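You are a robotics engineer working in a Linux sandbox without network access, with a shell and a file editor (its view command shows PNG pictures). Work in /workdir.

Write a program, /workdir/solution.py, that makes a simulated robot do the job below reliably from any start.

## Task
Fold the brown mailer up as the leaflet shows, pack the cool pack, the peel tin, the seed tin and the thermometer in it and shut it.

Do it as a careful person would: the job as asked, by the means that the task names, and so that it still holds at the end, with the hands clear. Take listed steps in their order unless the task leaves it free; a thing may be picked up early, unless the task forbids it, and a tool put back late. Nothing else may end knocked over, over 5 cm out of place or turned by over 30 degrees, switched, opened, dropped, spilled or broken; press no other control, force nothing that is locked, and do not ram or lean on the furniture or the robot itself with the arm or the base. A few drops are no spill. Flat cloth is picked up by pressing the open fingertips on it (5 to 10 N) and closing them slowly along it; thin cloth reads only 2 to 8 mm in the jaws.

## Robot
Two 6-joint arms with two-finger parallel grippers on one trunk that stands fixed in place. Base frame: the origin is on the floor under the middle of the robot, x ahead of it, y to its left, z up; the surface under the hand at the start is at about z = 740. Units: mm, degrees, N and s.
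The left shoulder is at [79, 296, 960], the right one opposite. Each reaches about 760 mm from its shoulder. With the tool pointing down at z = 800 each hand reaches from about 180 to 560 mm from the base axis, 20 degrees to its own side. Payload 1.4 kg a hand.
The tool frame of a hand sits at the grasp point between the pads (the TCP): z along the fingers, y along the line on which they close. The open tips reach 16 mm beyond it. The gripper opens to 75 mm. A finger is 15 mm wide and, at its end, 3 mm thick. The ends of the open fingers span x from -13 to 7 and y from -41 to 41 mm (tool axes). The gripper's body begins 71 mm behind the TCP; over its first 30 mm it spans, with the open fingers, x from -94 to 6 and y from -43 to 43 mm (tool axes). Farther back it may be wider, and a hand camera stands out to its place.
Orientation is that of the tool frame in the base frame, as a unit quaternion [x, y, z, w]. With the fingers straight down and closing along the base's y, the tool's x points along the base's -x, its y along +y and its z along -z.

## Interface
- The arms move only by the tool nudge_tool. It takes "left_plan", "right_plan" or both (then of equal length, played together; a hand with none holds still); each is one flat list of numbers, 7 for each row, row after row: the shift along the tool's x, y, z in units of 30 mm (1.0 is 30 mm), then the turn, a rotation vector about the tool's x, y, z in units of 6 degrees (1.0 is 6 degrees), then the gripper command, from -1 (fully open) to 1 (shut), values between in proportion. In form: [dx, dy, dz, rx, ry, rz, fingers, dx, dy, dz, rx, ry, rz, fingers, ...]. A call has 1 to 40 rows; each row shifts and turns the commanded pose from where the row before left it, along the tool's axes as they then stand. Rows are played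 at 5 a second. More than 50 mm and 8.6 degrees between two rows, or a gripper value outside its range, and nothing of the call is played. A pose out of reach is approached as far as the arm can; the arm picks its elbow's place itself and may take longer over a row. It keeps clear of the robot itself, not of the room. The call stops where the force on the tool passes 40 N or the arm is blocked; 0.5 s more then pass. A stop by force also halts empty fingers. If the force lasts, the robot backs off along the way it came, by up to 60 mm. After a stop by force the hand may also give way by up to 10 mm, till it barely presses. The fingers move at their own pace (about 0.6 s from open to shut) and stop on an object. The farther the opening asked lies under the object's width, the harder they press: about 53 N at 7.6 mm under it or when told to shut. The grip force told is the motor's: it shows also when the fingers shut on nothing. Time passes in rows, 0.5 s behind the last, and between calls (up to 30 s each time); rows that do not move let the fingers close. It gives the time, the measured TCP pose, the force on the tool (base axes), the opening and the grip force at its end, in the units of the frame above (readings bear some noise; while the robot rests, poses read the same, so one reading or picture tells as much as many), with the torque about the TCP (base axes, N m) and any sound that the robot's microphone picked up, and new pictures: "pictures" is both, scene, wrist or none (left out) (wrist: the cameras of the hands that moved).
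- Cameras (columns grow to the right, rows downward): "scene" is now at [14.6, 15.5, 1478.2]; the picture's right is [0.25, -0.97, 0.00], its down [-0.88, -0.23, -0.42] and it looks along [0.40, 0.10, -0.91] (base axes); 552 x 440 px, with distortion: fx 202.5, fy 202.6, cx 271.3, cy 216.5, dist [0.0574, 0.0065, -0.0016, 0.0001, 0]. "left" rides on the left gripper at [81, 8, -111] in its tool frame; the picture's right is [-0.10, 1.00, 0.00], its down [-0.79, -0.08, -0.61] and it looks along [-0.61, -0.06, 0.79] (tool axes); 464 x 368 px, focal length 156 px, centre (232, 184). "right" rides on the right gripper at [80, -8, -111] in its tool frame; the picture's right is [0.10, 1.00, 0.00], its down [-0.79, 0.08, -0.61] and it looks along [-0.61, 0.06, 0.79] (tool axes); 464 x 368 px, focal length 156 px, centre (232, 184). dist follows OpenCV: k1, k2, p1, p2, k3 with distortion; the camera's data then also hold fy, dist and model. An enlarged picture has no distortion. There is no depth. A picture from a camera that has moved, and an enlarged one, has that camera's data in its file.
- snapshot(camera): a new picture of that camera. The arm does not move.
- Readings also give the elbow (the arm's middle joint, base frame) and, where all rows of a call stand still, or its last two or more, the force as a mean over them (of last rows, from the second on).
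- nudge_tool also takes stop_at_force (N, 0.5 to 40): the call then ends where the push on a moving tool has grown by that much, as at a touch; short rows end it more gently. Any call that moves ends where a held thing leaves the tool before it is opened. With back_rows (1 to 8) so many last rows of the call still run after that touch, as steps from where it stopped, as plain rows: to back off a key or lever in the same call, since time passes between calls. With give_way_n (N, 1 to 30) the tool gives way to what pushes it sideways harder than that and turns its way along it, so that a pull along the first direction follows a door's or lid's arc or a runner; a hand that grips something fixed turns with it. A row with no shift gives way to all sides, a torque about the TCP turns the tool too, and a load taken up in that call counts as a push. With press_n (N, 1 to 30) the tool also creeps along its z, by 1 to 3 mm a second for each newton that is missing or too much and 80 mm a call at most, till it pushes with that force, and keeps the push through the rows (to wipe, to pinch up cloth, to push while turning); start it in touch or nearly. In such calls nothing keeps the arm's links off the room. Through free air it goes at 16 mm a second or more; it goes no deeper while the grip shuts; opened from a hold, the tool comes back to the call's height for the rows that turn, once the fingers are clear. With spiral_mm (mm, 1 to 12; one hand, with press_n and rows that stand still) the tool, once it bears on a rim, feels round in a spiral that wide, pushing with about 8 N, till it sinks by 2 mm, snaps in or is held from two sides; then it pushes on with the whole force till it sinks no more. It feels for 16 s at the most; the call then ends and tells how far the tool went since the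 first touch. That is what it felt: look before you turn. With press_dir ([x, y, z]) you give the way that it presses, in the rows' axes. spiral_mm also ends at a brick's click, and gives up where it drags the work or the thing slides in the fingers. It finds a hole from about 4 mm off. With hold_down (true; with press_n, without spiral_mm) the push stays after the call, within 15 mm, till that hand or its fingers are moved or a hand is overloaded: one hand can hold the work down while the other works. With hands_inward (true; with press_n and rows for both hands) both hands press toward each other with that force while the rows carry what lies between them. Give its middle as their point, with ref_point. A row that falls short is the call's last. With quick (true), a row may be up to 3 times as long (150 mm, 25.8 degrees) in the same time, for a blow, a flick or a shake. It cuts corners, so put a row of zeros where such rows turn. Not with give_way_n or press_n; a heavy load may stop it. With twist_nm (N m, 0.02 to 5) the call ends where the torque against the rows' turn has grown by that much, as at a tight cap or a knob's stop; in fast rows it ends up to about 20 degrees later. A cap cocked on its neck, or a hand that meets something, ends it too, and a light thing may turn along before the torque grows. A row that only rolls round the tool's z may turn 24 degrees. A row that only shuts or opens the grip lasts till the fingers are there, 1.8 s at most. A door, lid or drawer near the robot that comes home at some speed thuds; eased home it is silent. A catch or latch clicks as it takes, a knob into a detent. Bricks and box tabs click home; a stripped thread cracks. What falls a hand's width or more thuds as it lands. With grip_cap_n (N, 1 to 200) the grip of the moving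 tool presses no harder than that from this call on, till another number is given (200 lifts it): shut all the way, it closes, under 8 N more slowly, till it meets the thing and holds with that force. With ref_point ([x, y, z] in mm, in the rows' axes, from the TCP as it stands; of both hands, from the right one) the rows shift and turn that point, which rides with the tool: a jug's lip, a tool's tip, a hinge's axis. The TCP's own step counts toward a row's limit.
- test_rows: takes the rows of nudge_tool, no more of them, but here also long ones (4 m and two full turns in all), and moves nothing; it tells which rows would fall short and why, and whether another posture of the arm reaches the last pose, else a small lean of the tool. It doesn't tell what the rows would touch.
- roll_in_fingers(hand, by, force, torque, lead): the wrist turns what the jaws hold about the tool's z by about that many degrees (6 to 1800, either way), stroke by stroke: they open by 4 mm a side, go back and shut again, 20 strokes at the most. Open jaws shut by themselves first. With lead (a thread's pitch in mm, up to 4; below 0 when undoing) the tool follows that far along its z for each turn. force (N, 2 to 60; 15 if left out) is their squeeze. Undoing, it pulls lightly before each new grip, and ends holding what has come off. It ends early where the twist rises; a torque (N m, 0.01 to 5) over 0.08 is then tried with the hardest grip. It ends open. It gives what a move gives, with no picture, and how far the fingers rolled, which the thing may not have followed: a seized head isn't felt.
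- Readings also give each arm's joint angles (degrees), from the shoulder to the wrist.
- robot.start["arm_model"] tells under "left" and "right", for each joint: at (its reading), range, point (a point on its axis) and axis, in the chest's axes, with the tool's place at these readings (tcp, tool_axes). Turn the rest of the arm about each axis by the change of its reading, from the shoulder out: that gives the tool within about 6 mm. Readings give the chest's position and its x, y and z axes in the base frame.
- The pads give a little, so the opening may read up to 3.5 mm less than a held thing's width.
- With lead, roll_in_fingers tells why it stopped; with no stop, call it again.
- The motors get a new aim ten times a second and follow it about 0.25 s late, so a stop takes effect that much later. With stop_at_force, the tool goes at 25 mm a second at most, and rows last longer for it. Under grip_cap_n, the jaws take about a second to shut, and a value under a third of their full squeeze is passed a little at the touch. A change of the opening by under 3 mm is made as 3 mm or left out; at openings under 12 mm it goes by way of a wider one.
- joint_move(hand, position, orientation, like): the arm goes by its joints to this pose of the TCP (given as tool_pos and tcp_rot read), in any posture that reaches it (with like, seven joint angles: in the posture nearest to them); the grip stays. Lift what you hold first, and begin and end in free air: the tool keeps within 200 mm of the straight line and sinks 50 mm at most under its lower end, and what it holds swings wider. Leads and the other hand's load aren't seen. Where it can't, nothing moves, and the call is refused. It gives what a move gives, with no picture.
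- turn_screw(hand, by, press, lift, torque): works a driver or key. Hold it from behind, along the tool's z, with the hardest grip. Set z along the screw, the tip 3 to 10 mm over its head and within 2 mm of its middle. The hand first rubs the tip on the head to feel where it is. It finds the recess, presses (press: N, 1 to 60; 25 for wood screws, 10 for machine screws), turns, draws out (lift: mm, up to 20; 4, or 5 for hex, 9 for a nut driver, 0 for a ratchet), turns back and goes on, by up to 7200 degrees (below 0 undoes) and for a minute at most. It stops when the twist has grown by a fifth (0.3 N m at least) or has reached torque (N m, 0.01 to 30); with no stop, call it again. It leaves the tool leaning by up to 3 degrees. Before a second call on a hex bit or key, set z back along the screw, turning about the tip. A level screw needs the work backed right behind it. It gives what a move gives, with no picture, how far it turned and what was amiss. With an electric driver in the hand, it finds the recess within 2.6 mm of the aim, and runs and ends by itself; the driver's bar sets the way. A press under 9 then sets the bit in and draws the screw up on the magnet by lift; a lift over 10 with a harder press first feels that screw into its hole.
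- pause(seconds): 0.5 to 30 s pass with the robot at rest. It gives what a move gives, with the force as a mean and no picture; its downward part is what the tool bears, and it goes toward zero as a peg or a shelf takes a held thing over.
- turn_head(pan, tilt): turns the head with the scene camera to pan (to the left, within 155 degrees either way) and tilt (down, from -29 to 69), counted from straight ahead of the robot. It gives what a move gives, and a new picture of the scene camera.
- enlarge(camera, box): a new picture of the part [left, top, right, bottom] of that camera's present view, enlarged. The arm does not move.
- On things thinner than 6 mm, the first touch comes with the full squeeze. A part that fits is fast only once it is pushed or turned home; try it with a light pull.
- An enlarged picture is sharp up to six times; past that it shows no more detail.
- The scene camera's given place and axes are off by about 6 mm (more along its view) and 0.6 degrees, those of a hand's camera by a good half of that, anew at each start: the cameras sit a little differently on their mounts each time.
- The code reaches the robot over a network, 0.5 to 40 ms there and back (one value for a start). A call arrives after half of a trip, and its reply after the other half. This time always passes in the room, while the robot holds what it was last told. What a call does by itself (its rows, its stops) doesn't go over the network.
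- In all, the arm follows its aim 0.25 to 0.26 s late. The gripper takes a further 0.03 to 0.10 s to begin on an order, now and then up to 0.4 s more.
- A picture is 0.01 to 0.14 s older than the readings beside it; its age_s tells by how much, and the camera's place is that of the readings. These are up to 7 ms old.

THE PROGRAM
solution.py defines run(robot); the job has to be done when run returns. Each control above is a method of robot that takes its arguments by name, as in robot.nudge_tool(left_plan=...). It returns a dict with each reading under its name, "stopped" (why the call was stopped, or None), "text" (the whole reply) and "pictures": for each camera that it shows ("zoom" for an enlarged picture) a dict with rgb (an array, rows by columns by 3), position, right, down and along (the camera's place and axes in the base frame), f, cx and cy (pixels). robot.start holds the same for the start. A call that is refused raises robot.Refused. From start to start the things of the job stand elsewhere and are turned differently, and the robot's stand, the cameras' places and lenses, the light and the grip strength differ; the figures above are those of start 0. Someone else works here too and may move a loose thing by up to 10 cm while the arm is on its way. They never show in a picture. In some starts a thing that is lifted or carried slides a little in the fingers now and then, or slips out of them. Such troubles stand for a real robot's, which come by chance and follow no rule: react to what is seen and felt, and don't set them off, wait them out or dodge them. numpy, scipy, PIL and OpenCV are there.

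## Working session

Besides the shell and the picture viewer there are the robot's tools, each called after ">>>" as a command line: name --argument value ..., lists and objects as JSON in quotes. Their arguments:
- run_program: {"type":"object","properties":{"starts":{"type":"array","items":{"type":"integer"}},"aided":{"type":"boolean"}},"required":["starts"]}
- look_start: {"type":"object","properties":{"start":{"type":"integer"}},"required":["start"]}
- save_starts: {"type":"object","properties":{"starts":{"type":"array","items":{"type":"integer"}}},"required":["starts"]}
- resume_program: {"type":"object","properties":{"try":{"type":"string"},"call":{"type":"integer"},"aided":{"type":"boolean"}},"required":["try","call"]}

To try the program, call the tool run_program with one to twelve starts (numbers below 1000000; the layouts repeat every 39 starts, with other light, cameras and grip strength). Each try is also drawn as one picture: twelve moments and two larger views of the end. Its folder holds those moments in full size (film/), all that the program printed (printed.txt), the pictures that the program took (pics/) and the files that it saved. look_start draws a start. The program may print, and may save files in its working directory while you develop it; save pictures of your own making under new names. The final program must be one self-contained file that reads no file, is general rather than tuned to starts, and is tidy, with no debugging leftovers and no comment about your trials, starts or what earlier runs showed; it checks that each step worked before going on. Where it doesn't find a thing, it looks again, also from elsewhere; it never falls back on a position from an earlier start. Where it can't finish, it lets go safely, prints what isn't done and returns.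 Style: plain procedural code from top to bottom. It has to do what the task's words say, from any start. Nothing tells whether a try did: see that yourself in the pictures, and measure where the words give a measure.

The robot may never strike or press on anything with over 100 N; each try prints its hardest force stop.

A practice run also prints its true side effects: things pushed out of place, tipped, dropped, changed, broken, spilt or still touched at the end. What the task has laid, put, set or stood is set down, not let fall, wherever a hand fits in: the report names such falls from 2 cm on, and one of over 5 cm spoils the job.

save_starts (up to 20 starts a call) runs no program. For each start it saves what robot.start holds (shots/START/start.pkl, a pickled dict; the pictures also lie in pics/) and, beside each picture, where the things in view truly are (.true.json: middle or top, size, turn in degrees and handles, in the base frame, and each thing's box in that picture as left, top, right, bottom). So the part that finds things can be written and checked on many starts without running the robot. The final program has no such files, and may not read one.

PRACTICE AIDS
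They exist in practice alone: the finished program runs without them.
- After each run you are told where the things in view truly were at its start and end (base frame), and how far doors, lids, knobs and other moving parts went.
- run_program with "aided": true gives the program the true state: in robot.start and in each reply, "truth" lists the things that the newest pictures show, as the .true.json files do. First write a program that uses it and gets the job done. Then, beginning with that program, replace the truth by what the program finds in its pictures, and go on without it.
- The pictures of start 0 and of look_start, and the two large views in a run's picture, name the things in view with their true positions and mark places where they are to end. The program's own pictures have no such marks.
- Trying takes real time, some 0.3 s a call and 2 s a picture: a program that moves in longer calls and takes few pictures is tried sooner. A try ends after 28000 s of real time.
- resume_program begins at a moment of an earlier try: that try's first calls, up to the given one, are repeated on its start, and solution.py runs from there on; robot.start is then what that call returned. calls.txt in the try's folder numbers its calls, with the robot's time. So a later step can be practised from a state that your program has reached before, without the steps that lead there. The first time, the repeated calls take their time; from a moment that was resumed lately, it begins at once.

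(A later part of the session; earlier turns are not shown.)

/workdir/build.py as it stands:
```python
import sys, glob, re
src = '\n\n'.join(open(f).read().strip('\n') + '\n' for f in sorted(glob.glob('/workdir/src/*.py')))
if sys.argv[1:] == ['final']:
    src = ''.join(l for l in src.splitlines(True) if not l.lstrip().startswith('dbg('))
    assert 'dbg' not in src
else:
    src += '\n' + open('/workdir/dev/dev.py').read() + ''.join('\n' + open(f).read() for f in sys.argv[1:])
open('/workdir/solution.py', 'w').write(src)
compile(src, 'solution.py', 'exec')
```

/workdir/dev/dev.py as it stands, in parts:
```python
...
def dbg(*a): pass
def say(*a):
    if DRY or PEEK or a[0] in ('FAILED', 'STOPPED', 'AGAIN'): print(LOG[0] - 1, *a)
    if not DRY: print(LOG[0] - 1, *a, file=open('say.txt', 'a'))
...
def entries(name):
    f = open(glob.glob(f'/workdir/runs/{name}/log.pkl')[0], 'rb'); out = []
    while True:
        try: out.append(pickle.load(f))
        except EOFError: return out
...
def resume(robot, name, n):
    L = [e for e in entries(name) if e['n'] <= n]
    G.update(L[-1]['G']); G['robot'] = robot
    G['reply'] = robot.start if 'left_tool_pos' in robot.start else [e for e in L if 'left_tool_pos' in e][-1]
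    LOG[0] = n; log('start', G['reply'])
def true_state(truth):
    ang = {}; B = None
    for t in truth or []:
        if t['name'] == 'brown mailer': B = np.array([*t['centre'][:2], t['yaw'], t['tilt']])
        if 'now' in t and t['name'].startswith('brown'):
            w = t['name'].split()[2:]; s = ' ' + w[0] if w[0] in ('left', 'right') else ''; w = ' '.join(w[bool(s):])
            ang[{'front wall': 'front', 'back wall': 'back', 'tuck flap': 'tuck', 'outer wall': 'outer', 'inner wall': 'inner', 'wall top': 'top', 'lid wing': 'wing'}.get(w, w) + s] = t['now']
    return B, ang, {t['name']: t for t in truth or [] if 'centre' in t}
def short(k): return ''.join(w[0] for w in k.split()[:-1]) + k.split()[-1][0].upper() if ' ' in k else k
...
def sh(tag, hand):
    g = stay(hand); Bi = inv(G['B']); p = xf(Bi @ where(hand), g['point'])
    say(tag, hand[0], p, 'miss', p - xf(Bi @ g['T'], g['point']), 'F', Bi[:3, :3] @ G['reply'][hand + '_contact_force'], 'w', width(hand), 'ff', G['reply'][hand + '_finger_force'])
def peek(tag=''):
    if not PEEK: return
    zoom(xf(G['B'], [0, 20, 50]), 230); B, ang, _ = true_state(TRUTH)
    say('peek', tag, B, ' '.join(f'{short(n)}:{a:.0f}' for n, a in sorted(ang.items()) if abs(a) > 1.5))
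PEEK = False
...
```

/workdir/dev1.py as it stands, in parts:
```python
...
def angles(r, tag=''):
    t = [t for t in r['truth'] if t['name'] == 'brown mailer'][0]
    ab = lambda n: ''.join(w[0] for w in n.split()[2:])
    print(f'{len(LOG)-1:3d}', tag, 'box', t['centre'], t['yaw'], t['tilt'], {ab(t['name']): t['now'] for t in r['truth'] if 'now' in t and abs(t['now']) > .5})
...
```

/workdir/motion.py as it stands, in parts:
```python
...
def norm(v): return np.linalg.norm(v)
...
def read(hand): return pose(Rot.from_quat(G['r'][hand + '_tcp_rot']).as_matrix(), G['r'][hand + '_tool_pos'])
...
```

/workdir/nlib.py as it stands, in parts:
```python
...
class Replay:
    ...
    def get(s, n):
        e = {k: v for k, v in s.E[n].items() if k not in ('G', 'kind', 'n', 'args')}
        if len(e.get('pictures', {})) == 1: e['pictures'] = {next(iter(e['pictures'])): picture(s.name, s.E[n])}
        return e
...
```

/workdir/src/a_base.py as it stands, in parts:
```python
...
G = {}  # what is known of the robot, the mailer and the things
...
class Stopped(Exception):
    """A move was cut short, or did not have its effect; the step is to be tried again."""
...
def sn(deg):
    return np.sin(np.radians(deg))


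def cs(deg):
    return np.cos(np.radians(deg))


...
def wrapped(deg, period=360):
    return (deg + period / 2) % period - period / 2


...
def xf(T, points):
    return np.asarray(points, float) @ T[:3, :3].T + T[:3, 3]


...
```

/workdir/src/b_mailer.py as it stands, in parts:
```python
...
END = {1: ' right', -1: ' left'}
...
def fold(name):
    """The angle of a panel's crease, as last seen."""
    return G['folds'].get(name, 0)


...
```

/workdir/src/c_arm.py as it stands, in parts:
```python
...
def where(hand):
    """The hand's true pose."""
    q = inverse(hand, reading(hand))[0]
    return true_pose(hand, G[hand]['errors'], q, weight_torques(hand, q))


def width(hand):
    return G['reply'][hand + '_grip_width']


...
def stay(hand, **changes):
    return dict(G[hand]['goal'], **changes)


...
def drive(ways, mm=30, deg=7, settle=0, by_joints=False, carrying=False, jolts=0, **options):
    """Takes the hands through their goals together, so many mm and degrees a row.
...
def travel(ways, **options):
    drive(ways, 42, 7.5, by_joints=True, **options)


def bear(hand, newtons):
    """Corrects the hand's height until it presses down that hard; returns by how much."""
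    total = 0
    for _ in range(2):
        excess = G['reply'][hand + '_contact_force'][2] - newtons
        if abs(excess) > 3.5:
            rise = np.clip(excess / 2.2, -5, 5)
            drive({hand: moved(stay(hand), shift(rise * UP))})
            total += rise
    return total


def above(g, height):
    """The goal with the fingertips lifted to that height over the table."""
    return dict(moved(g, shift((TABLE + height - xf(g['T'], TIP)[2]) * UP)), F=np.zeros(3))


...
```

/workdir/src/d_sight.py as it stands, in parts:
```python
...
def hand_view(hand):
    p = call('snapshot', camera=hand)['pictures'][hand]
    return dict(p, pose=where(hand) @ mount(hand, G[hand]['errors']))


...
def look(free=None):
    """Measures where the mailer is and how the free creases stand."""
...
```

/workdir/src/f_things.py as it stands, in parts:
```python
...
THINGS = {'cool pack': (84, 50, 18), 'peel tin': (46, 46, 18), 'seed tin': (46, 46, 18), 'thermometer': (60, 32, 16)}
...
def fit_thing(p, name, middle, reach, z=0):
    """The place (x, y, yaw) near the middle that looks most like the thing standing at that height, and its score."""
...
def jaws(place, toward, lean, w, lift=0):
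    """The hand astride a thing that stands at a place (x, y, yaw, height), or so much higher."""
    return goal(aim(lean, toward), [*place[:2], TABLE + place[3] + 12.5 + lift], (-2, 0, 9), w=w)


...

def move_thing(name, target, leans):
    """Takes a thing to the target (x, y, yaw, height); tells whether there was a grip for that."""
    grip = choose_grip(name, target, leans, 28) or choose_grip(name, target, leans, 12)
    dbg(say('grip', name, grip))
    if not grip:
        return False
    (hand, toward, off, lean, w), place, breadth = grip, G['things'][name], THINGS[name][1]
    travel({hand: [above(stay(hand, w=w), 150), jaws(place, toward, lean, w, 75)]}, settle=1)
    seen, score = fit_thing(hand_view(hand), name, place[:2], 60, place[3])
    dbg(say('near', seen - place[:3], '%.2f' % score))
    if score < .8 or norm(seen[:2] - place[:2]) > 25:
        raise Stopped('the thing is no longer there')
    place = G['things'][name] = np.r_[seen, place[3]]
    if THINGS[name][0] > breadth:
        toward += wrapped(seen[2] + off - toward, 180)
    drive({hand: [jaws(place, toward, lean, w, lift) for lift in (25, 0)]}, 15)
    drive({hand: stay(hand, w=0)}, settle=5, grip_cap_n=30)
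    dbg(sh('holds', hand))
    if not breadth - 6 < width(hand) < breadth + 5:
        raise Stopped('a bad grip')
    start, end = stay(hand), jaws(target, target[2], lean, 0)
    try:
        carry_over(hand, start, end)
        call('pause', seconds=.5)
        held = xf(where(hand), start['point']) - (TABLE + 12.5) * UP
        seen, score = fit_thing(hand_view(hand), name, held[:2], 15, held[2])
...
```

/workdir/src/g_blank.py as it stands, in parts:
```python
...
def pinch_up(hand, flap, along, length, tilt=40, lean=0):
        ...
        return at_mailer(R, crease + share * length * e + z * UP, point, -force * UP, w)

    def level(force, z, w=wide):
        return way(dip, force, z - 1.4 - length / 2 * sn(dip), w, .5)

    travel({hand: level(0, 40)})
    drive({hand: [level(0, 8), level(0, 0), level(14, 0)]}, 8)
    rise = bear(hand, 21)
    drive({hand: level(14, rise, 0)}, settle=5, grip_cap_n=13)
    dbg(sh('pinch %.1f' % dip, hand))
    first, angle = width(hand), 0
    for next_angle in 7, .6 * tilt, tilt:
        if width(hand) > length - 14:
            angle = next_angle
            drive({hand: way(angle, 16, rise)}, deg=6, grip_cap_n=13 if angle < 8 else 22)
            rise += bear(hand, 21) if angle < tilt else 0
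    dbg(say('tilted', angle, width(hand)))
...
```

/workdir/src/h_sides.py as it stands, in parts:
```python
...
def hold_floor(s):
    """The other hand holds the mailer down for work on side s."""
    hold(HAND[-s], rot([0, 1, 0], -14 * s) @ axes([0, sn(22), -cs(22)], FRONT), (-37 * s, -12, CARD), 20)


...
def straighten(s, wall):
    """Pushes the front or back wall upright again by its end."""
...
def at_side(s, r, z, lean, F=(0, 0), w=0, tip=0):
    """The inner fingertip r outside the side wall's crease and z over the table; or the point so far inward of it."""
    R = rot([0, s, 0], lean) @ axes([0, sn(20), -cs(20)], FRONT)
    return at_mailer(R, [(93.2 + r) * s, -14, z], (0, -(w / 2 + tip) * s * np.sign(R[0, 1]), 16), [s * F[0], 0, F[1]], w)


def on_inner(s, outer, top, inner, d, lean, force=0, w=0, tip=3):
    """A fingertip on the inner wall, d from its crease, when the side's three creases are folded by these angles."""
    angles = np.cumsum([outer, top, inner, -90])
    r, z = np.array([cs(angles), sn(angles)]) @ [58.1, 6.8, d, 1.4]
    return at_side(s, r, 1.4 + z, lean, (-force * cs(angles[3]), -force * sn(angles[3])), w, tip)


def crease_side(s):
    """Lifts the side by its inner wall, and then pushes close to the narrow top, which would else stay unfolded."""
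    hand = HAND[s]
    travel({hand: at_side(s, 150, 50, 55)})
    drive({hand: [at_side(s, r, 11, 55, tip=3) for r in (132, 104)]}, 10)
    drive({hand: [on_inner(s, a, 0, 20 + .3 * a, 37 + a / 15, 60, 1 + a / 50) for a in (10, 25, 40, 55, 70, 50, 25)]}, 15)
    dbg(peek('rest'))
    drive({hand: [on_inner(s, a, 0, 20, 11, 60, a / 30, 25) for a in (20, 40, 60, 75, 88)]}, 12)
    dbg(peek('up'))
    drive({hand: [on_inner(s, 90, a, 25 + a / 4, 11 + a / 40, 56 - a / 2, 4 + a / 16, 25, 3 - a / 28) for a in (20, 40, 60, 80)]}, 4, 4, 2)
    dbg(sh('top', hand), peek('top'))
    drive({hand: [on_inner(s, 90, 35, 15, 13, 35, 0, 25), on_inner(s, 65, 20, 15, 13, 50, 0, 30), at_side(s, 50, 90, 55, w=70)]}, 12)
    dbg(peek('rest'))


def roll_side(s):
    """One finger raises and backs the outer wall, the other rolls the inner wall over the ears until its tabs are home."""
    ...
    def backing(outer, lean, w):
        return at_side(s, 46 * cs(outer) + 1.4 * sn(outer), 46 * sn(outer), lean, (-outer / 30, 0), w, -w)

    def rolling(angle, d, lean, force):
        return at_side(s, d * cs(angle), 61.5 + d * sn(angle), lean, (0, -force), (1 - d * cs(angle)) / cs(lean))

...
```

View /workdir/tmp/m.png

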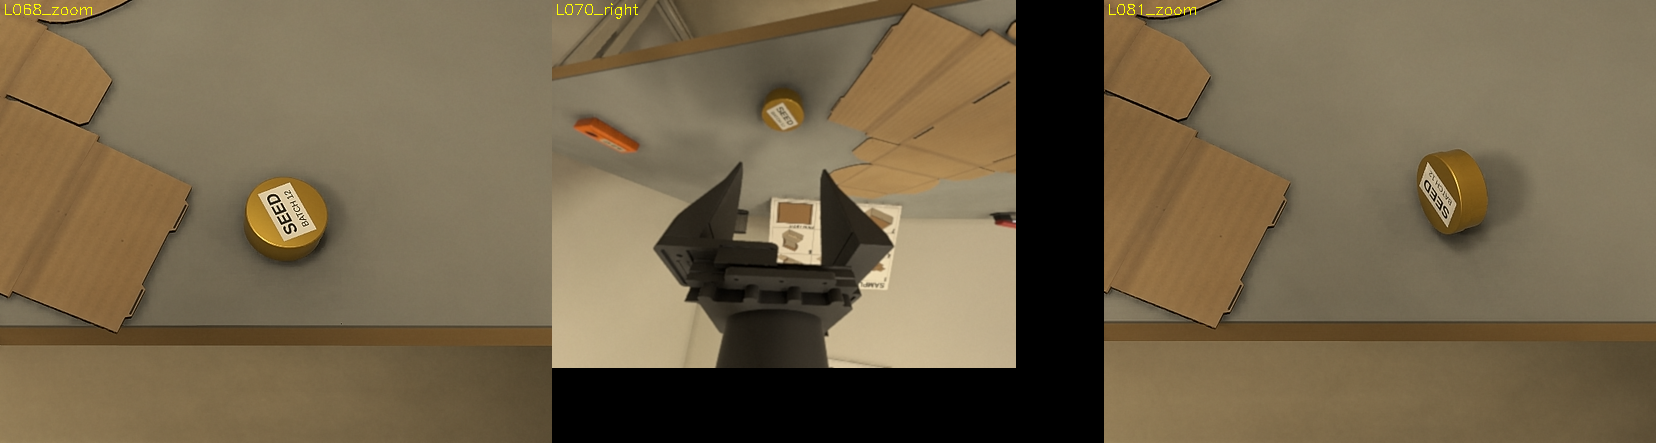

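```bash
cd /workdir && cat > tmp/top.py <<'E'
exec(open('/workdir/nlib.py').read())
import re
out=[]
for d in sorted(sum([glob.glob(f'/workdir/runs/{a}_start*') for a in sys.argv[1:]],[])):
    name=d.split('/')[-1]; L=open(d+'/say.txt').read().splitlines(); E={e['n']:e for e in entries(name) if e['kind']!='mark'}
    for i,l in enumerate(L):
        m=re.match(r'(\d+) top ([lr]) \[([^\]]*)\] miss \[([^\]]*)\].* w 2',l)
        if not m: continue
        n=int(m[1]); s=' left' if m[2]=='l' else ' right'; a=true_state(E[n]['truth'])[1]; a0=true_state(E[n-1]['truth'])[1]
        k=next((int(x.split()[0]) for x in L[i:] if ' cap ' in x),None); b=true_state(E[k]['truth'])[1] if k else {}
        k=next((int(x.split()[0]) for x in L[i:] if ' seat ' in x),None); c=true_state(E[k]['truth'])[1] if k else {}
        out.append(f"{name[9:]}{m[2]} t{a.get('top'+s,0):.0f} i{a.get('inner'+s,0):.0f} o{a.get('outer'+s,0):.0f} (t0 {a0.get('top'+s,0):.0f}) miss {np.array(m[4].split(),float).round()[[0,2]]} cap t{b.get('top'+s,0):.0f} seat t{c.get('top'+s,0):.0f} {'ck' if k and E[k].get('heard') else ''}")
out.sort(key=lambda s:float(s.split()[1][1:]))
print('\n'.join(' | '.join(out[i:i+2]) for i in range(0,len(out),2)))
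E
python3 tmp/top.py 111 113; python3 - <<'E'
exec(open('/workdir/nlib.py').read())
for e in entries('113_start61'):
    if 69<=e['n']<=75 and e['kind']!='mark':
        t=true_state(e.get('truth'))[2].get('seed tin'); G.update(e['G'])
        if 'left_tool_pos' in e: G['reply']=e
        print(e['n'],e['kind'],t and (t['centre'],t['tilt']), xf(where('right'),[-2,0,9]), width('right'), e.get('time'), e.get('heard'))
E
```

```text
27l t0 i0 o0 (t0 0) miss [ 1. -3.] cap t0 seat t0  | 27r t0 i0 o0 (t0 0) miss [ 0. -2.] cap t0 seat t0 
27r t0 i0 o0 (t0 0) miss [ 0. -2.] cap t0 seat t0  | 28l t0 i0 o0 (t0 0) miss [ 2. -2.] cap t0 seat t0 
28r t0 i0 o0 (t0 0) miss [-1. -2.] cap t0 seat t0  | 28r t0 i0 o0 (t0 0) miss [-0. -1.] cap t0 seat t0 
29l t0 i0 o0 (t0 0) miss [-0. -2.] cap t0 seat t0  | 29r t0 i0 o0 (t0 0) miss [-0. -1.] cap t0 seat t0 
29r t0 i0 o0 (t0 0) miss [ 1. -2.] cap t0 seat t0  | 30l t0 i0 o0 (t0 0) miss [ 1. -2.] cap t0 seat t0 
30r t0 i0 o0 (t0 0) miss [ 2. -1.] cap t0 seat t0  | 30r t0 i0 o0 (t0 0) miss [ 0. -2.] cap t0 seat t0 
32l t0 i0 o0 (t0 0) miss [ 1. -3.] cap t0 seat t0  | 32r t0 i0 o0 (t0 0) miss [ 1. -1.] cap t0 seat t0 
32r t0 i0 o0 (t0 0) miss [ 2. -2.] cap t0 seat t0  | 34l t0 i0 o0 (t0 0) miss [ 0. -2.] cap t0 seat t0 
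34r t0 i0 o0 (t0 0) miss [ 0. -0.] cap t0 seat t0  | 34r t0 i0 o0 (t0 0) miss [-0.  0.] cap t0 seat t0 
35l t0 i0 o0 (t0 0) miss [ 1. -2.] cap t0 seat t0  | 35r t0 i0 o0 (t0 0) miss [ 1. -2.] cap t0 seat t0 
35r t0 i0 o0 (t0 0) miss [ 1. -1.] cap t0 seat t0  | 36l t0 i0 o0 (t0 0) miss [ 0. -2.] cap t0 seat t0 
36r t0 i0 o0 (t0 0) miss [ 1. -2.] cap t0 seat t0  | 36r t0 i0 o0 (t0 0) miss [ 0. -2.] cap t0 seat t0 
25l t0 i0 o0 (t0 0) miss [ 0. -1.] cap t0 seat t0  | 25r t0 i0 o0 (t0 0) miss [-0. -2.] cap t0 seat t0 
25r t0 i0 o0 (t0 0) miss [-1. -1.] cap t0 seat t0  | 37l t0 i0 o0 (t0 0) miss [ 1. -3.] cap t0 seat t0 
37r t0 i0 o0 (t0 0) miss [ 1. -1.] cap t0 seat t0  | 37r t0 i0 o0 (t0 0) miss [ 1. -2.] cap t0 seat t0 
38l t0 i0 o0 (t0 0) miss [ 2. -2.] cap t0 seat t0  | 38r t0 i0 o0 (t0 0) miss [ 1. -1.] cap t0 seat t0 
38r t0 i0 o0 (t0 0) miss [ 0. -1.] cap t0 seat t0  | 55r t0 i0 o0 (t0 0) miss [ 1. -2.] cap t0 seat t0 
58l t0 i0 o0 (t0 0) miss [-0. -2.] cap t0 seat t0  | 58r t0 i0 o0 (t0 0) miss [-0. -2.] cap t0 seat t0 
58r t0 i0 o0 (t0 0) miss [ 0. -2.] cap t0 seat t0  | 59l t0 i0 o0 (t0 0) miss [ 0. -3.] cap t0 seat t0 
59r t0 i0 o0 (t0 0) miss [ 0. -2.] cap t0 seat t0  | 59r t0 i0 o0 (t0 0) miss [-1. -2.] cap t0 seat t0 
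62l t0 i0 o0 (t0 0) miss [-2. -2.] cap t0 seat t0  | 62r t0 i0 o0 (t0 0) miss [ 0. -2.] cap t0 seat t0 
62r t0 i0 o0 (t0 0) miss [ 1. -2.] cap t0 seat t0  | 63l t0 i0 o0 (t0 0) miss [ 0. -2.] cap t0 seat t0 
63r t0 i0 o0 (t0 0) miss [ 1. -1.] cap t0 seat t0  | 63r t0 i0 o0 (t0 0) miss [-1. -1.] cap t0 seat t0 
70l t0 i0 o0 (t0 0) miss [-1. -3.] cap t0 seat t0  | 70r t0 i0 o0 (t0 0) miss [ 0. -2.] cap t0 seat t0 
70r t0 i0 o0 (t0 0) miss [ 2. -3.] cap t0 seat t0  | 91l t0 i0 o0 (t0 0) miss [ 1. -2.] cap t0 seat t0 
91r t0 i0 o0 (t0 0) miss [ 0. -1.] cap t0 seat t0  | 91r t0 i0 o0 (t0 0) miss [ 0. -1.] cap t0 seat t0 
60r t67 i70 o90 (t0 2) miss [ 4. -4.] cap t65 seat t70  | 91r t72 i64 o90 (t0 2) miss [ 3. -3.] cap t67 seat t77 
38r t77 i61 o88 (t0 2) miss [ 4. -4.] cap t66 seat t75  | 34r t78 i58 o90 (t0 2) miss [ 4. -3.] cap t68 seat t80 ck
27r t81 i48 o90 (t0 2) miss [ 2. -3.] cap t68 seat t81 ck | 32r t82 i48 o90 (t0 2) miss [ 3. -3.] cap t68 seat t80 ck
26r t83 i47 o90 (t0 2) miss [ 2. -2.] cap t69 seat t81 ck | 63r t84 i47 o90 (t0 2) miss [ 4. -3.] cap t70 seat t81 ck
33r t85 i44 o90 (t0 2) miss [ 4. -3.] cap t69 seat t81 ck | 35r t85 i45 o89 (t0 2) miss [ 4. -3.] cap t69 seat t80 ck
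59r t85 i45 o90 (t0 3) miss [ 2. -4.] cap t69 seat t82 ck | 58r t86 i47 o90 (t0 2) miss [ 3. -3.] cap t70 seat t82 ck
29r t88 i41 o90 (t0 2) miss [ 3. -2.] cap t69 seat t82 ck | 31r t88 i39 o89 (t0 5) miss [ 5. -2.] cap t69 seat t81 ck
55r t88 i45 o90 (t0 5) miss [ 4. -5.] cap t70 seat t80 ck | 25r t89 i36 o90 (t0 2) miss [ 3. -2.] cap t71 seat t82 ck
28r t90 i39 o90 (t0 2) miss [ 4. -4.] cap t69 seat t81 ck | 36r t90 i44 o90 (t0 3) miss [ 4. -3.] cap t70 seat t81 ck
30r t91 i37 o90 (t0 2) miss [ 4. -3.] cap t70 seat t81 ck | 62r t91 i39 o90 (t0 2) miss [ 3. -3.] cap t68 seat t81 ck
70r t91 i41 o90 (t0 4) miss [ 4. -5.] cap t70 seat t81 ck | 37r t92 i41 o90 (t0 2) miss [ 3. -4.] cap t69 seat t81 ck
35l t96 i33 o88 (t0 2) miss [-5. -4.] cap t72 seat t80 ck | 28l t97 i33 o88 (t0 2) miss [-4. -3.] cap t76 seat t80 ck
31l t97 i34 o88 (t0 2) miss [-4. -4.] cap t71 seat t82 ck | 32l t97 i31 o88 (t0 2) miss [-5. -4.] cap t70 seat t81 ck
26l t98 i32 o89 (t0 2) miss [-5. -4.] cap t72 seat t84  | 27l t98 i34 o88 (t0 3) miss [-5. -4.] cap t70 seat t82 ck
30l t98 i33 o88 (t0 3) miss [-5. -4.] cap t70 seat t83 ck | 33l t98 i32 o89 (t0 2) miss [-4. -3.] cap t69 seat t81 ck
25l t98 i33 o89 (t0 2) miss [-4. -3.] cap t70 seat t83 ck | 37l t98 i32 o89 (t0 2) miss [-4. -4.] cap t70 seat t83 ck
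62l t98 i34 o88 (t0 2) miss [-6. -5.] cap t71 seat t81 ck | 70l t98 i35 o88 (t0 2) miss [-5. -4.] cap t72 seat t80 ck
91l t98 i32 o88 (t0 2) miss [-5. -4.] cap t70 seat t86 ck | 29l t99 i32 o90 (t0 3) miss [-5. -4.] cap t70 seat t83 ck
34l t99 i33 o90 (t0 3) miss [-5. -4.] cap t70 seat t81 ck | 36l t99 i32 o90 (t0 2) miss [-4. -3.] cap t72 seat t82 ck
38l t99 i32 o90 (t0 2) miss [-4. -4.] cap t70 seat t85 ck | 55l t99 i33 o90 (t0 2) miss [-2. -4.] cap t74 seat t82 ck
58l t99 i34 o90 (t0 2) miss [-5. -4.] cap t72 seat t82 ck | 59l t99 i36 o90 (t0 2) miss [-4. -5.] cap t71 seat t81 ck
63l t99 i34 o90 (t0 2) miss [-5. -3.] cap t72 seat t82 ck
69 nudge_tool ([416.0, -138.0, 749.0], 0) [ 414.4 -139.6  827.2] 74.3 86.9 None
70 snapshot ([416.0, -138.0, 749.0], 0) [ 414.4 -139.6  827.2] 74.3 None None
71 nudge_tool ([418.0, -197.0, 749.0], 1) [ 416.9 -148.7  762.6] 74.3 88.8 None
72 nudge_tool ([424.0, -175.0, 762.0], 81) [ 413.6 -143.9  752.3] 0.0 93.3 None
73 nudge_tool ([424.0, -175.0, 762.0], 81) [ 413.6 -143.9  752.3] 0.0 94.1 None
74 nudge_tool ([424.0, -175.0, 762.0], 81) [ 413.7 -143.9  752.3] 0.0 94.8 None
75 nudge_tool ([424.0, -175.0, 762.0], 81) [ 413.7 -143.8  752.3] 0.0 96.1 None
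```

```bash
cd /workdir && cat > tmp/top.py <<'E'
exec(open('/workdir/nlib.py').read())
import re
out=[]
for d in sorted(sum([glob.glob(f'/workdir/runs/{a}_start*') for a in sys.argv[1:]],[])):
    name=d.split('/')[-1]; L=open(d+'/say.txt').read().splitlines(); E={e['n']:e for e in entries(name) if e['kind']!='mark'}
    for i,l in enumerate(L):
        m=re.match(r'(\d+) top (r) \[([^\]]*)\] miss \[([^\]]*)\].* w 2\d\.',l)
        if not m: continue
        n=int(m[1]); s=' right'; a=true_state(E[n]['truth'])[1]; p=np.array(m[3].split(),float)
        A=[true_state(e.get('truth'))[1] for e in E.values() if e['n']<n]
        out.append(f"{name[9:]} t{a.get('top'+s,0):.0f} b{a.get('back',0):.1f} f{a.get('front',0):.0f} pk{max(x.get('back',0) for x in A):.0f} z{p[2]:.0f} u{p[0]:.0f}")
out.sort(key=lambda s:float(s.split()[1][1:]))
print('\n'.join(' | '.join(out[i:i+3]) for i in range(0,len(out),3)))
E
python3 tmp/top.py 111 113
```

```text
60 t67 b82.1 f87 pk146 z50 u79 | 91 t72 b82.4 f88 pk149 z51 u78 | 38 t77 b81.5 f85 pk148 z50 u79
34 t78 b82.8 f88 pk148 z51 u79 | 27 t81 b83.1 f87 pk148 z51 u77 | 32 t82 b82.4 f85 pk148 z51 u78
26 t83 b83.2 f88 pk151 z52 u78 | 63 t84 b83.4 f87 pk148 z51 u79 | 33 t85 b83.4 f87 pk150 z51 u78
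35 t85 b82.9 f85 pk147 z51 u79 | 59 t85 b83.5 f88 pk148 z50 u78 | 58 t86 b83.1 f85 pk148 z52 u78
29 t88 b83.5 f84 pk149 z52 u78 | 31 t88 b83.6 f89 pk149 z52 u80 | 55 t88 b83.6 f87 pk148 z49 u79
25 t89 b83.8 f87 pk150 z52 u78 | 28 t90 b84.0 f86 pk149 z50 u79 | 36 t90 b83.9 f85 pk148 z51 u79
30 t91 b84.1 f87 pk150 z52 u78 | 62 t91 b84.1 f86 pk149 z51 u78 | 70 t91 b84.2 f88 pk148 z49 u79
37 t92 b84.3 f85 pk151 z50 u78
```

```bash
cd /workdir
python3 - <<'E'
exec(open('/workdir/nlib.py').read())
def show(name,a,b,keys,h):
  for e in entries(name):
    if a<=e['n']<=b and e['kind']!='mark' and 'left_tool_pos' in e:
        B,ang,th=true_state(e.get('truth'))
        G.update(e['G']); G['reply']=e; Bi=inv(G['B']); g=stay(h)
        print(e['n'],f"{xf(Bi@where(h),g['point']).round()} goal {xf(Bi@g['T'],g['point']).round()} F {(Bi[:3,:3]@e[h+'_contact_force']).round()} w {width(h)} n{len(e['args'].get(h+'_plan',[]))//7}",' '.join(f'{short(n)}:{x:.0f}' for n,x in sorted(ang.items()) if short(n) in keys), (e.get('stopped') or '')[:18])
show('113_start58',304,308,['oR','tR','iR'],'right')
show('113_start58',315,319,['oR','tR','iR'],'right')
show('113_start58',337,344,['oR','tR','iR'],'right')
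show('113_start55',298,302,['oL','tL','iL'],'left')
E
```

```text
304 [189. -15.  39.] goal [186. -10.  41.] F [ 1. -4.  1.] w 67.8 n5 iR:-0 oR:0 tR:-0 
305 [189. -14.  -1.] goal [186. -10.   1.] F [-2. -5. 25.] w 67.8 n7 iR:-0 oR:0 tR:-0 
306 [189. -14.   0.] goal [186. -10.   3.] F [-2. -0. 16.] w 67.8 n1 iR:-0 oR:0 tR:-0 
307 [189. -14.  -1.] goal [186. -10.   1.] F [-1. -5. 26.] w 67.5 n1 iR:-0 oR:0 tR:-0 
308 [191. -13.   1.] goal [186. -10.   1.] F [ 0. -0.  7.] w 57.6 n6 iR:0 oR:-0 tR:-0 stopped in row 1 (
315 [187. -15.  40.] goal [186. -10.  41.] F [ 1. -3.  1.] w 69.4 n5 iR:0 oR:-0 tR:0 
316 [188. -15.  -0.] goal [186. -10.   1.] F [-1. -7. 25.] w 69.1 n7 iR:0 oR:-0 tR:0 
317 [189. -15.   0.] goal [186. -10.   3.] F [-2. -4. 15.] w 69.4 n1 iR:0 oR:-0 tR:0 
318 [188. -15.  -0.] goal [186. -10.   1.] F [-1. -6. 26.] w 69.1 n1 iR:0 oR:-0 tR:0 
319 [191. -14.   0.] goal [186. -10.   1.] F [-1. -0.  6.] w 58.9 n6 iR:0 oR:-0 tR:0 stopped in row 1 (
337 [188. -16.  40.] goal [186. -10.  41.] F [ 1. -4.  2.] w 69.4 n5 iR:0 oR:-0 tR:0 
338 [189. -15.  -0.] goal [186. -10.   1.] F [-2. -2. 24.] w 69.1 n7 iR:0 oR:-0 tR:0 
339 [192. -15.  -1.] goal [186. -10.   1.] F [ 2. -4. 22.] w 54.4 n6 iR:0 oR:-0 tR:-0 
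340 [163. -15.   0.] goal [158. -10.   3.] F [ 3. -3. 23.] w 54.4 n2 iR:10 oR:-0 tR:0 
341 [165. -14.   2.] goal [158. -10.   3.] F [-1.  0. 19.] w 50.2 n3 iR:24 oR:-0 tR:1 
342 [165. -13.   4.] goal [158. -10.   3.] F [-0. -3. 17.] w 47.4 n3 iR:37 oR:-0 tR:1 
343 [166. -13.   4.] goal [158. -10.   3.] F [-5.  2. 16.] w 47.0 n0 iR:37 oR:-0 tR:0 
344 [161. -14.   8.] goal [158. -10.   8.] F [-1.  2. -3.] w 25.0 n5 iR:18 oR:-0 tR:-0 
298 [-186.  -15.   41.] goal [-186.  -10.   41.] F [-2. -4.  2.] w 68.5 n5 iL:-0 oL:0 tL:-0 
299 [-187.  -16.   -1.] goal [-186.  -10.    1.] F [ 1. -4. 26.] w 68.0 n7 iL:-0 oL:0 tL:-0 
300 [-187.  -16.    0.] goal [-186.  -10.    4.] F [ 3.  0. 14.] w 68.2 n1 iL:-0 oL:0 tL:-0 
301 [-187.  -16.   -1.] goal [-186.  -10.    1.] F [ 3. -6. 27.] w 68.0 n1 iL:-0 oL:0 tL:-0 
302 [-191.  -15.    0.] goal [-186.  -10.    1.] F [ 0. -2.  8.] w 56.6 n6 iL:0 oL:-0 tL:-0 stopped in row 1 (
```

```bash
cd /workdir && python3 - <<'E'
def sub(f,a,b):
    s=open(f).read(); assert s.count(a)==1,(f,a,s.count(a)); open(f,'w').write(s.replace(a,b))
sub('src/c_arm.py','''    for _ in range(2):
        excess = G['reply'][hand + '_contact_force'][2] - newtons
        if abs(excess) > 3.5:
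            rise = np.clip(excess / 2.2, -5, 5)
''','''    for _ in range(3):
        excess = G['reply'][hand + '_contact_force'][2] - newtons
        if abs(excess) > 3.5 and excess * total >= 0:  # not to and fro: the joints' friction turns round with the hand
            rise = np.clip(excess / 3, -4, 4)
''')
sub('src/g_blank.py',"settle=5, grip_cap_n=13)","settle=5, jolts=1, grip_cap_n=13)")
sub('src/f_things.py','''    travel({hand: [above(stay(hand, w=w), 150), jaws(place, toward, lean, w, 75)]}, settle=1)
    seen, score = fit_thing(hand_view(hand), name, place[:2], 60, place[3])
    dbg(say('near', seen - place[:3], '%.2f' % score))
    if score < .8 or norm(seen[:2] - place[:2]) > 25:
        raise Stopped('the thing is no longer there')
    place = G['things'][name] = np.r_[seen, place[3]]
    if THINGS[name][0] > breadth:
        toward += wrapped(seen[2] + off - toward, 180)
    drive({hand: [jaws(place, toward, lean, w, lift) for lift in (25, 0)]}, 15)
    drive({hand: stay(hand, w=0)}, settle=5, grip_cap_n=30)
''','''    travel({hand: [above(stay(hand, w=w), 150), jaws(place, toward, lean, w, 75)]}, settle=1)
    place = G['things'][name] = still_there(hand, name, 25)
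    if THINGS[name][0] > breadth:
        toward += wrapped(place[2] + off - toward, 180)
    for lift in 25, 0:
        drive({hand: jaws(place, toward, lean, w, lift)}, 15)
        still_there(hand, name, 18)
    if where(hand)[2, 3] > stay(hand)['T'][2, 3] + 6:
        raise Stopped('a finger stands on something')
    drive({hand: stay(hand, w=0)}, settle=5, grip_cap_n=30)
''')
sub('src/f_things.py','''def move_thing(''','''def still_there(hand, name, mm):
    """A thing's place as the hand's camera shows it; it has to be within so many millimetres of the one known."""
    place = G['things'][name]
    seen, score = fit_thing(hand_view(hand), name, place[:2], 60, place[3])
    dbg(say('near', seen - place[:3], '%.2f' % score))
    if score < .7 or norm(seen[:2] - place[:2]) > mm:
        raise Stopped('the thing is no longer there')
    return np.r_[seen, place[3]]


def move_thing(''')
sub('src/h_sides.py','''def on_inner(s, outer, top, inner, d, lean, force=0, w=0, tip=3):
    """A fingertip on the inner wall, d from its crease, when the side's three creases are folded by these angles."""
''','''def on_inner(s, outer, top, inner, d, lean, force=0, w=0, tip=3, drag=0):
    """A fingertip on the inner wall, d from its crease, when the side's three creases are folded by these angles."""
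''')
sub('src/h_sides.py','''    return at_side(s, r, 1.4 + z, lean, (-force * cs(angles[3]), -force * sn(angles[3])), w, tip)
''','''    return at_side(s, r, 1.4 + z, lean, np.array([cs(angles), sn(angles)]) @ [0, 0, drag, -force], w, tip)
''')
sub('src/h_sides.py',"25 + a / 4, 11 + a / 40, 56 - a / 2, 4 + a / 16, 25, 3 - a / 28)","25 + a / 4, 10 + a / 20, 56 - a / 2, 4 + a / 16, 25, 3 - a / 28, a / 16)")
sub('src/h_sides.py',"on_inner(s, a, 0, 20, 11, 60, a / 30, 25)","on_inner(s, a, 0, 20, 10, 60, a / 30, 25)")
E
cat > tmp/x.py <<'E'
def run(robot):
    global PEEK
    resume(robot,'113_start60',296)
    G['folds'].update(front=85,back=85); PEEK=True
    crease_side(1); roll_side(1)
E
python3 build.py tmp/x.py
```

```text
(no output)
```

>>> resume_program --try "113_start60" --call 296 --aided true

```text
start 60: the program ran to its end; ended at 579 s after 26 calls; force stops 0; side effects: post box is still touched; picture: runs/114_start60/film.png
truly, at the start (base frame, mm): brown mailer middle [389.0, -7.0, 741.0], turned 41.0 degrees; cool pack middle [386.0, 360.0, 749.0], turned -120.0 degrees; brown mailer inside top [387.0, -4.0, 743.0], turned 41.0 degrees; peel tin middle [610.0, 251.0, 749.0], turned 120.0 degrees; seed tin middle [529.0, -241.0, 749.0], turned 27.0 degrees; thermometer middle [424.0, -229.0, 748.0], turned -109.0 degrees; brown mailer right lid wing middle [356.0, 190.0, 741.0], turned to 0.0 degrees (shut 90.0, open 0.0); brown mailer right back ear middle [421.0, 132.0, 741.0], turned to 0.0 degrees (shut 90.0, open 0.0); brown mailer lid middle [278.0, 121.0, 741.0], turned to -0.0 degrees (shut 90.0, open 0.0); brown mailer back wall middle [333.0, 58.0, 741.0], turned to -0.0 degrees (shut 90.0, open 0.0);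 brown mailer tuck flap middle [226.0, 182.0, 741.0], turned to -0.0 degrees (shut 90.0, open 0.0); brown mailer right outer wall middle [482.0, 73.0, 741.0], turned to -0.0 degrees (shut 90.0, open 0.0); brown mailer right wall top middle [506.0, 95.0, 741.0], turned to 0.0 degrees (shut 90.0, open 0.0); brown mailer right inner wall middle [530.0, 115.0, 741.0], turned to 0.0 degrees (shut 90.0, open 0.0); brown mailer left lid wing middle [200.0, 54.0, 741.0], turned to 0.0 degrees (shut 90.0, open 0.0); brown mailer left back ear middle [247.0, -18.0, 741.0], turned to 0.0 degrees (shut 90.0, open 0.0)
truly, at the end (base frame, mm): brown mailer middle [401.0, 3.0, 741.0], turned -91.0 degrees; cool pack middle [386.0, 360.0, 749.0], turned -120.0 degrees; brown mailer inside top [405.0, 3.0, 743.0], turned -91.0 degrees; peel tin middle [480.0, 430.0, 749.0], turned 136.0 degrees; seed tin middle [429.0, -405.0, 749.0], turned 44.0 degrees; thermometer middle [333.0, -463.0, 748.0], turned 179.0 degrees; brown mailer right wall top middle [400.0, -87.0, 800.0], turned to 77.1 degrees (shut 90.0, open 0.0); brown mailer left front ear middle [369.0, 95.0, 770.0], turned to 87.2 degrees (shut 90.0, open 0.0); brown mailer front wall middle [343.0, 4.0, 770.0], turned to 87.7 degrees (shut 90.0, open 0.0); brown mailer right inner wall middle [400.0, -83.0, 773.0], turned to 102.0 degrees (shut 90.0, open 0.0); brown mailer left back ear middle [434.0, 96.0, 770.0], turned to 83.6 degrees (shut 90.0, open 0.0); brown mailer right front ear middle [367.0, -86.0, 770.0], turned to 89.5 degrees (shut 90.0, open 0.0); brown mailer right outer wall middle [400.0, -90.0, 771.0], turned to 89.6 degrees (shut 90.0, open 0.0); brown mailer back wall middle [458.0, 3.0, 771.0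], turned to 87.4 degrees (shut 90.0, open 0.0); brown mailer left outer wall middle [402.0, 126.0, 742.0], turned to 0.4 degrees (shut 90.0, open 0.0); brown mailer right back ear middle [433.0, -87.0, 770.0], turned to 89.5 degrees (shut 90.0, open 0.0)
truly, parts that move: brown mailer right lid wing turns from 90 (shut) to 0 (open) degrees: 0 at the start, -7.1 to 2.7 on the way, -0 at the end; brown mailer right back ear turns from 90 (shut) to 0 (open) degrees: 0 at the start, -24 to 141.6 on the way, 89.5 at the end; brown mailer lid turns from 90 (shut) to 0 (open) degrees: -0 at the start, -47.1 to 6.2 on the way, -23.4 at the end; brown mailer back wall turns from 90 (shut) to 0 (open) degrees: -0 at the start, -0.1 to 146.4 on the way, 87.4 at the end; brown mailer tuck flap turns from 90 (shut) to 0 (open) degrees: -0 at the start, -0 to 44.1 on the way, 17 at the end; brown mailer right outer wall turns from 90 (shut) to 0 (open) degrees: -0 at the start, -0.2 to 90.4 on the way, 89.6 at the end; brown mailer right wall top turns from 90 (shut) to 0 (open) degrees: 0 at the start, -0.2 to 80.1 on the way, 77.1 at the end; brown mailer right inner wall turns from 90 (shut) to 0 (open) degrees: 0 at the start, 0 to 110.6 on the way, 102 at the end
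300 peek rest [400.   4. -90.   0.] back:82 beL:84 beR:83 front:87 feL:87 feR:85 iR:18 oR:31
302 peek up [400.   4. -90.   0.] back:81 beL:84 beR:90 front:87 feL:87 feR:90 iR:18 oR:90
303 top r [ 76.6 -15.1  48.9] miss [ 2.3 -1.1 -4.9] F [ 1.7 -1.2  4.9] w 25.4 ff 1.7
304 peek top [400.   4. -90.   0.] back:82 beL:84 beR:89 front:86 feL:87 feR:89 iR:55 oR:88 tR:80
306 peek rest [400.   4. -90.   0.] back:82 beL:84 beR:83 front:86 feL:87 feR:85 iR:26 oR:48 tR:40
309 peek up [400.   4. -90.   0.] back:81 beL:84 beR:90 front:86 feL:87 feR:91 iR:26 oR:90 tR:40
311 peek 222 [401.   4. -90.   0.] back:82 beL:84 beR:90 front:86 feL:87 feR:90 iR:76 oR:90 tR:69
312 240 r [ 76.9 -13.3  28.7] miss [ 1.7  0.7 -1.6] F [ 0.4  0.7 -4.1] w 17.8 ff 1.6
313 peek 240 [401.   4. -90.   0.] back:83 beL:84 beR:90 front:86 feL:87 feR:90 iR:96 oR:90 tR:71
314 shut r [ 87.  -14.2  35.5] miss [ 2.  -0.2 -0.5] F [ 0.6 -0.4 -6.8] w 9.0 ff 24.8
315 peek shut [400.   4. -91.   0.] back:83 beL:84 beR:90 front:86 feL:87 feR:90 iR:110 oR:90 tR:70
317 cap r [ 87.3 -14.1  36.5] miss [ 2.3 -0.1  0.5] F [ 1.4 -2.6 -0.5] w 8.8 ff 24.2
318 peek cap [400.   3. -91.   0.] back:83 beL:84 beR:90 front:86 feL:87 feR:90 iR:111 oR:90 tR:69
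319 heard click, click
319 seat r [ 91.1 -18.5  20.1] miss [ 6.1 -4.5 -0.9] F [ 2.2 -5.2 33.2] w 9.1 ff 25.6
320 peek seat [401.   3. -91.   0.] back:86 beL:84 beR:90 front:87 feL:87 feR:90 iR:100 oR:90 tR:80
```

```bash
cd /workdir && python3 - <<'E'
def sub(f,a,b):
    s=open(f).read(); assert s.count(a)==1,(f,a,s.count(a)); open(f,'w').write(s.replace(a,b))
sub('src/h_sides.py','''    dbg(peek('up'))
    drive({hand: [rolling(*a) for a in ((153''','''    dbg(peek('up'))
    if fold('outer' + END[s]) >= 35:  # it has sprung open again: the finger's pad draws the narrow top further over
        way = [at_side(s, r, z, 62, F, (1 - r) / cs(62)) for r, z, *F in ((-11, 72, 0, 0), (-11, 62, -3, -8), (-16, 55, -8, -16))]
        drive({hand: way}, 5, settle=3)
        dbg(sh('ridge', hand), peek('ridge'))
        drive({hand: [way[0], backing(89, 50, 60)]}, 12)
        dbg(peek('after'))
    drive({hand: [rolling(*a) for a in ((153''')
E
cat > tmp/x.py <<'E'
def run(robot):
    global PEEK
    resume(robot,'113_start60',322)
    look({'outer right':(0,92),'top right':(0,95),'inner right':(0,105)})
    hold_floor(1); straighten(1,'back'); PEEK=True
    roll_side(1)
E
python3 build.py tmp/x.py
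```

```text
(no output)
```

>>> resume_program --try "113_start60" --call 322 --aided true

```text
start 60: the program ran to its end; ended at 629 s after 27 calls; force stops 0; side effects: post box is still touched; picture: runs/115_start60/film.png
truly, at the start (base frame, mm): brown mailer middle [389.0, -7.0, 741.0], turned 41.0 degrees; cool pack middle [386.0, 360.0, 749.0], turned -120.0 degrees; brown mailer inside top [387.0, -4.0, 743.0], turned 41.0 degrees; peel tin middle [610.0, 251.0, 749.0], turned 120.0 degrees; seed tin middle [529.0, -241.0, 749.0], turned 27.0 degrees; thermometer middle [424.0, -229.0, 748.0], turned -109.0 degrees; brown mailer right lid wing middle [356.0, 190.0, 741.0], turned to 0.0 degrees (shut 90.0, open 0.0); brown mailer right back ear middle [421.0, 132.0, 741.0], turned to 0.0 degrees (shut 90.0, open 0.0); brown mailer lid middle [278.0, 121.0, 741.0], turned to -0.0 degrees (shut 90.0, open 0.0); brown mailer back wall middle [333.0, 58.0, 741.0], turned to -0.0 degrees (shut 90.0, open 0.0); brown mailer tuck flap middle [226.0, 182.0, 741.0], turned to -0.0 degrees (shut 90.0, open 0.0); brown mailer right outer wall middle [482.0, 73.0, 741.0], turned to -0.0 degrees (shut 90.0, open 0.0); brown mailer right wall top middle [506.0, 95.0, 741.0], turned to 0.0 degrees (shut 90.0, open 0.0); brown mailer right inner wall middle [530.0, 115.0, 741.0], turned to 0.0 degrees (shut 90.0, open 0.0); brown mailer left lid wing middle [200.0, 54.0, 741.0], turned to 0.0 degrees (shut 90.0, open 0.0); brown mailer left back ear middle [247.0, -18.0, 741.0], turned to 0.0 degrees (shut 90.0, open 0.0)
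truly, at the end (base frame, mm): brown mailer middle [401.0, 4.0, 741.0], turned -90.0 degrees; cool pack middle [386.0, 360.0, 749.0], turned -120.0 degrees; brown mailer inside top [405.0, 4.0, 743.0], turned -90.0 degrees; seed tin middle [429.0, -405.0, 749.0], turned 44.0 degrees; brown mailer right inner wall middle [401.0, -98.0, 803.0], turned to 70.4 degrees (shut 90.0, open 0.0); brown mailer left front ear middle [368.0, 95.0, 772.0], turned to 87.2 degrees (shut 90.0, open 0.0); brown mailer front wall middle [342.0, 4.0, 770.0], turned to 83.8 degrees (shut 90.0, open 0.0); brown mailer right wall top middle [400.0, -125.0, 791.0], turned to 38.3 degrees (shut 90.0, open 0.0); brown mailer right front ear middle [366.0, -88.0, 772.0], turned to 85.3 degrees (shut 90.0, open 0.0); brown mailer left back ear middle [438.0, 96.0, 772.0], turned to 83.6 degrees (shut 90.0, open 0.0); brown mailer right outer wall middle [401.0, -108.0, 765.0], turned to 52.0 degrees (shut 90.0, open 0.0); brown mailer back wall middle [462.0, 3.0, 770.0], turned to 82.0 degrees (shut 90.0, open 0.0); brown mailer right back ear middle [437.0, -89.0, 772.0], turned to 83.2 degrees (shut 90.0, open 0.0); brown mailer left outer wall middle [403.0, 126.0, 742.0], turned to 0.3 degrees (shut 90.0, open 0.0); brown mailer right lid wing middle [494.0, -100.0, 847.0], turned to -0.0 degrees (shut 90.0, open 0.0); brown mailer left wall top middle [403.0, 159.0, 742.0], turned to -0.1 degrees (shut 90.0, open 0.0)
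truly, parts that move: brown mailer right lid wing turns from 90 (shut) to 0 (open) degrees: 0 at the start, 0 to 0 on the way, -0 at the end; brown mailer right back ear turns from 90 (shut) to 0 (open) degrees: 0 at the start, 0 to 101.3 on the way, 83.2 at the end; brown mailer lid turns from 90 (shut) to 0 (open) degrees: -0 at the start, -23.4 to -0 on the way, -23.4 at the end; brown mailer back wall turns from 90 (shut) to 0 (open) degrees: -0 at the start, -0 to 92.4 on the way, 82 at the end; brown mailer tuck flap turns from 90 (shut) to 0 (open) degrees: -0 at the start, -0 to 17.1 on the way, 17.1 at the end; brown mailer right outer wall turns from 90 (shut) to 0 (open) degrees: -0 at the start, -0 to 91 on the way, 52 at the end; brown mailer right wall top turns from 90 (shut) to 0 (open) degrees: 0 at the start, 0 to 69.6 on the way, 38.3 at the end; brown mailer right inner wall turns from 90 (shut) to 0 (open) degrees: 0 at the start, 0 to 118.9 on the way, 70.4 at the end
332 peek up [401.   3. -91.   0.] back:82 beL:84 beR:92 front:84 feL:87 feR:93 iR:66 oR:91 tR:38
333 ridge r [ 76.9 -18.   52.4] miss [-0.3 -4.  -2.6] F [16.4 -2.5 21. ] w 39.2 ff 15.2
334 peek ridge [401.   4. -90.   0.] back:82 beL:84 beR:89 front:84 feL:87 feR:89 iR:75 oR:87 tR:65
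336 peek after [401.   4. -90.   0.] back:82 beL:84 beR:95 front:84 feL:87 feR:98 iR:66 oR:91 tR:38
338 peek 222 [401.   4. -90.   0.] back:82 beL:84 beR:89 front:84 feL:87 feR:89 iR:93 oR:88 tR:54
339 240 r [ 77.3 -13.8  28.7] miss [ 2.1  0.2 -1.6] F [-2.5  2.4 -3.1] w 19.5 ff 0.2
340 peek 240 [401.   4. -90.   0.] back:82 beL:84 beR:89 front:84 feL:87 feR:89 iR:107 oR:89 tR:58
341 shut r [ 86.4 -14.9  35.6] miss [ 1.4 -0.9 -0.4] F [-1.5  2.2  1. ] w 9.8 ff 1.6
342 peek shut [401.   4. -91.   0.] back:82 beL:84 beR:90 front:84 feL:87 feR:90 iR:118 oR:90 tR:60
344 cap r [ 86.4 -15.1  35.7] miss [ 1.4 -1.1 -0.3] F [-2.5  2.4 -0.2] w 8.6 ff 19.5
345 peek cap [401.   4. -91.   0.] back:82 beL:84 beR:90 front:84 feL:87 feR:90 iR:119 oR:90 tR:61
346 seat r [ 88.2 -15.6  16.1] miss [ 3.2 -1.6 -4.9] F [-1.  -2.1 24. ] w 9.0 ff 18.6
347 peek seat [401.   4. -90.   0.] back:82 beL:84 beR:90 front:84 feL:87 feR:90 iR:116 oR:90 tR:64
```

```bash
cd /workdir && python3 - <<'E'
def sub(f,a,b):
    s=open(f).read(); assert s.count(a)==1,(f,a,s.count(a)); open(f,'w').write(s.replace(a,b))
sub('src/h_sides.py','''the finger's pad draws the narrow top further over
        way = [at_side(s, r, z, 62, F, (1 - r) / cs(62)) for r, z, *F in ((-11, 72, 0, 0), (-11, 62, -3, -8), (-16, 55, -8, -16))]
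        drive({hand: way}, 5, settle=3)
''','''a short roll draws the narrow top further over
        way = [at_side(s, -11, z, lean, (-force / 5, -force), 13 / cs(lean)) for z, lean, force in
               ((71, 52, 0), (63, 48, 4), (57, 32, 12), (52, 15, 19))]
        drive({hand: way}, 5, 4, 3)
''')
E
python3 build.py tmp/x.py
```

```text
(no output)
```

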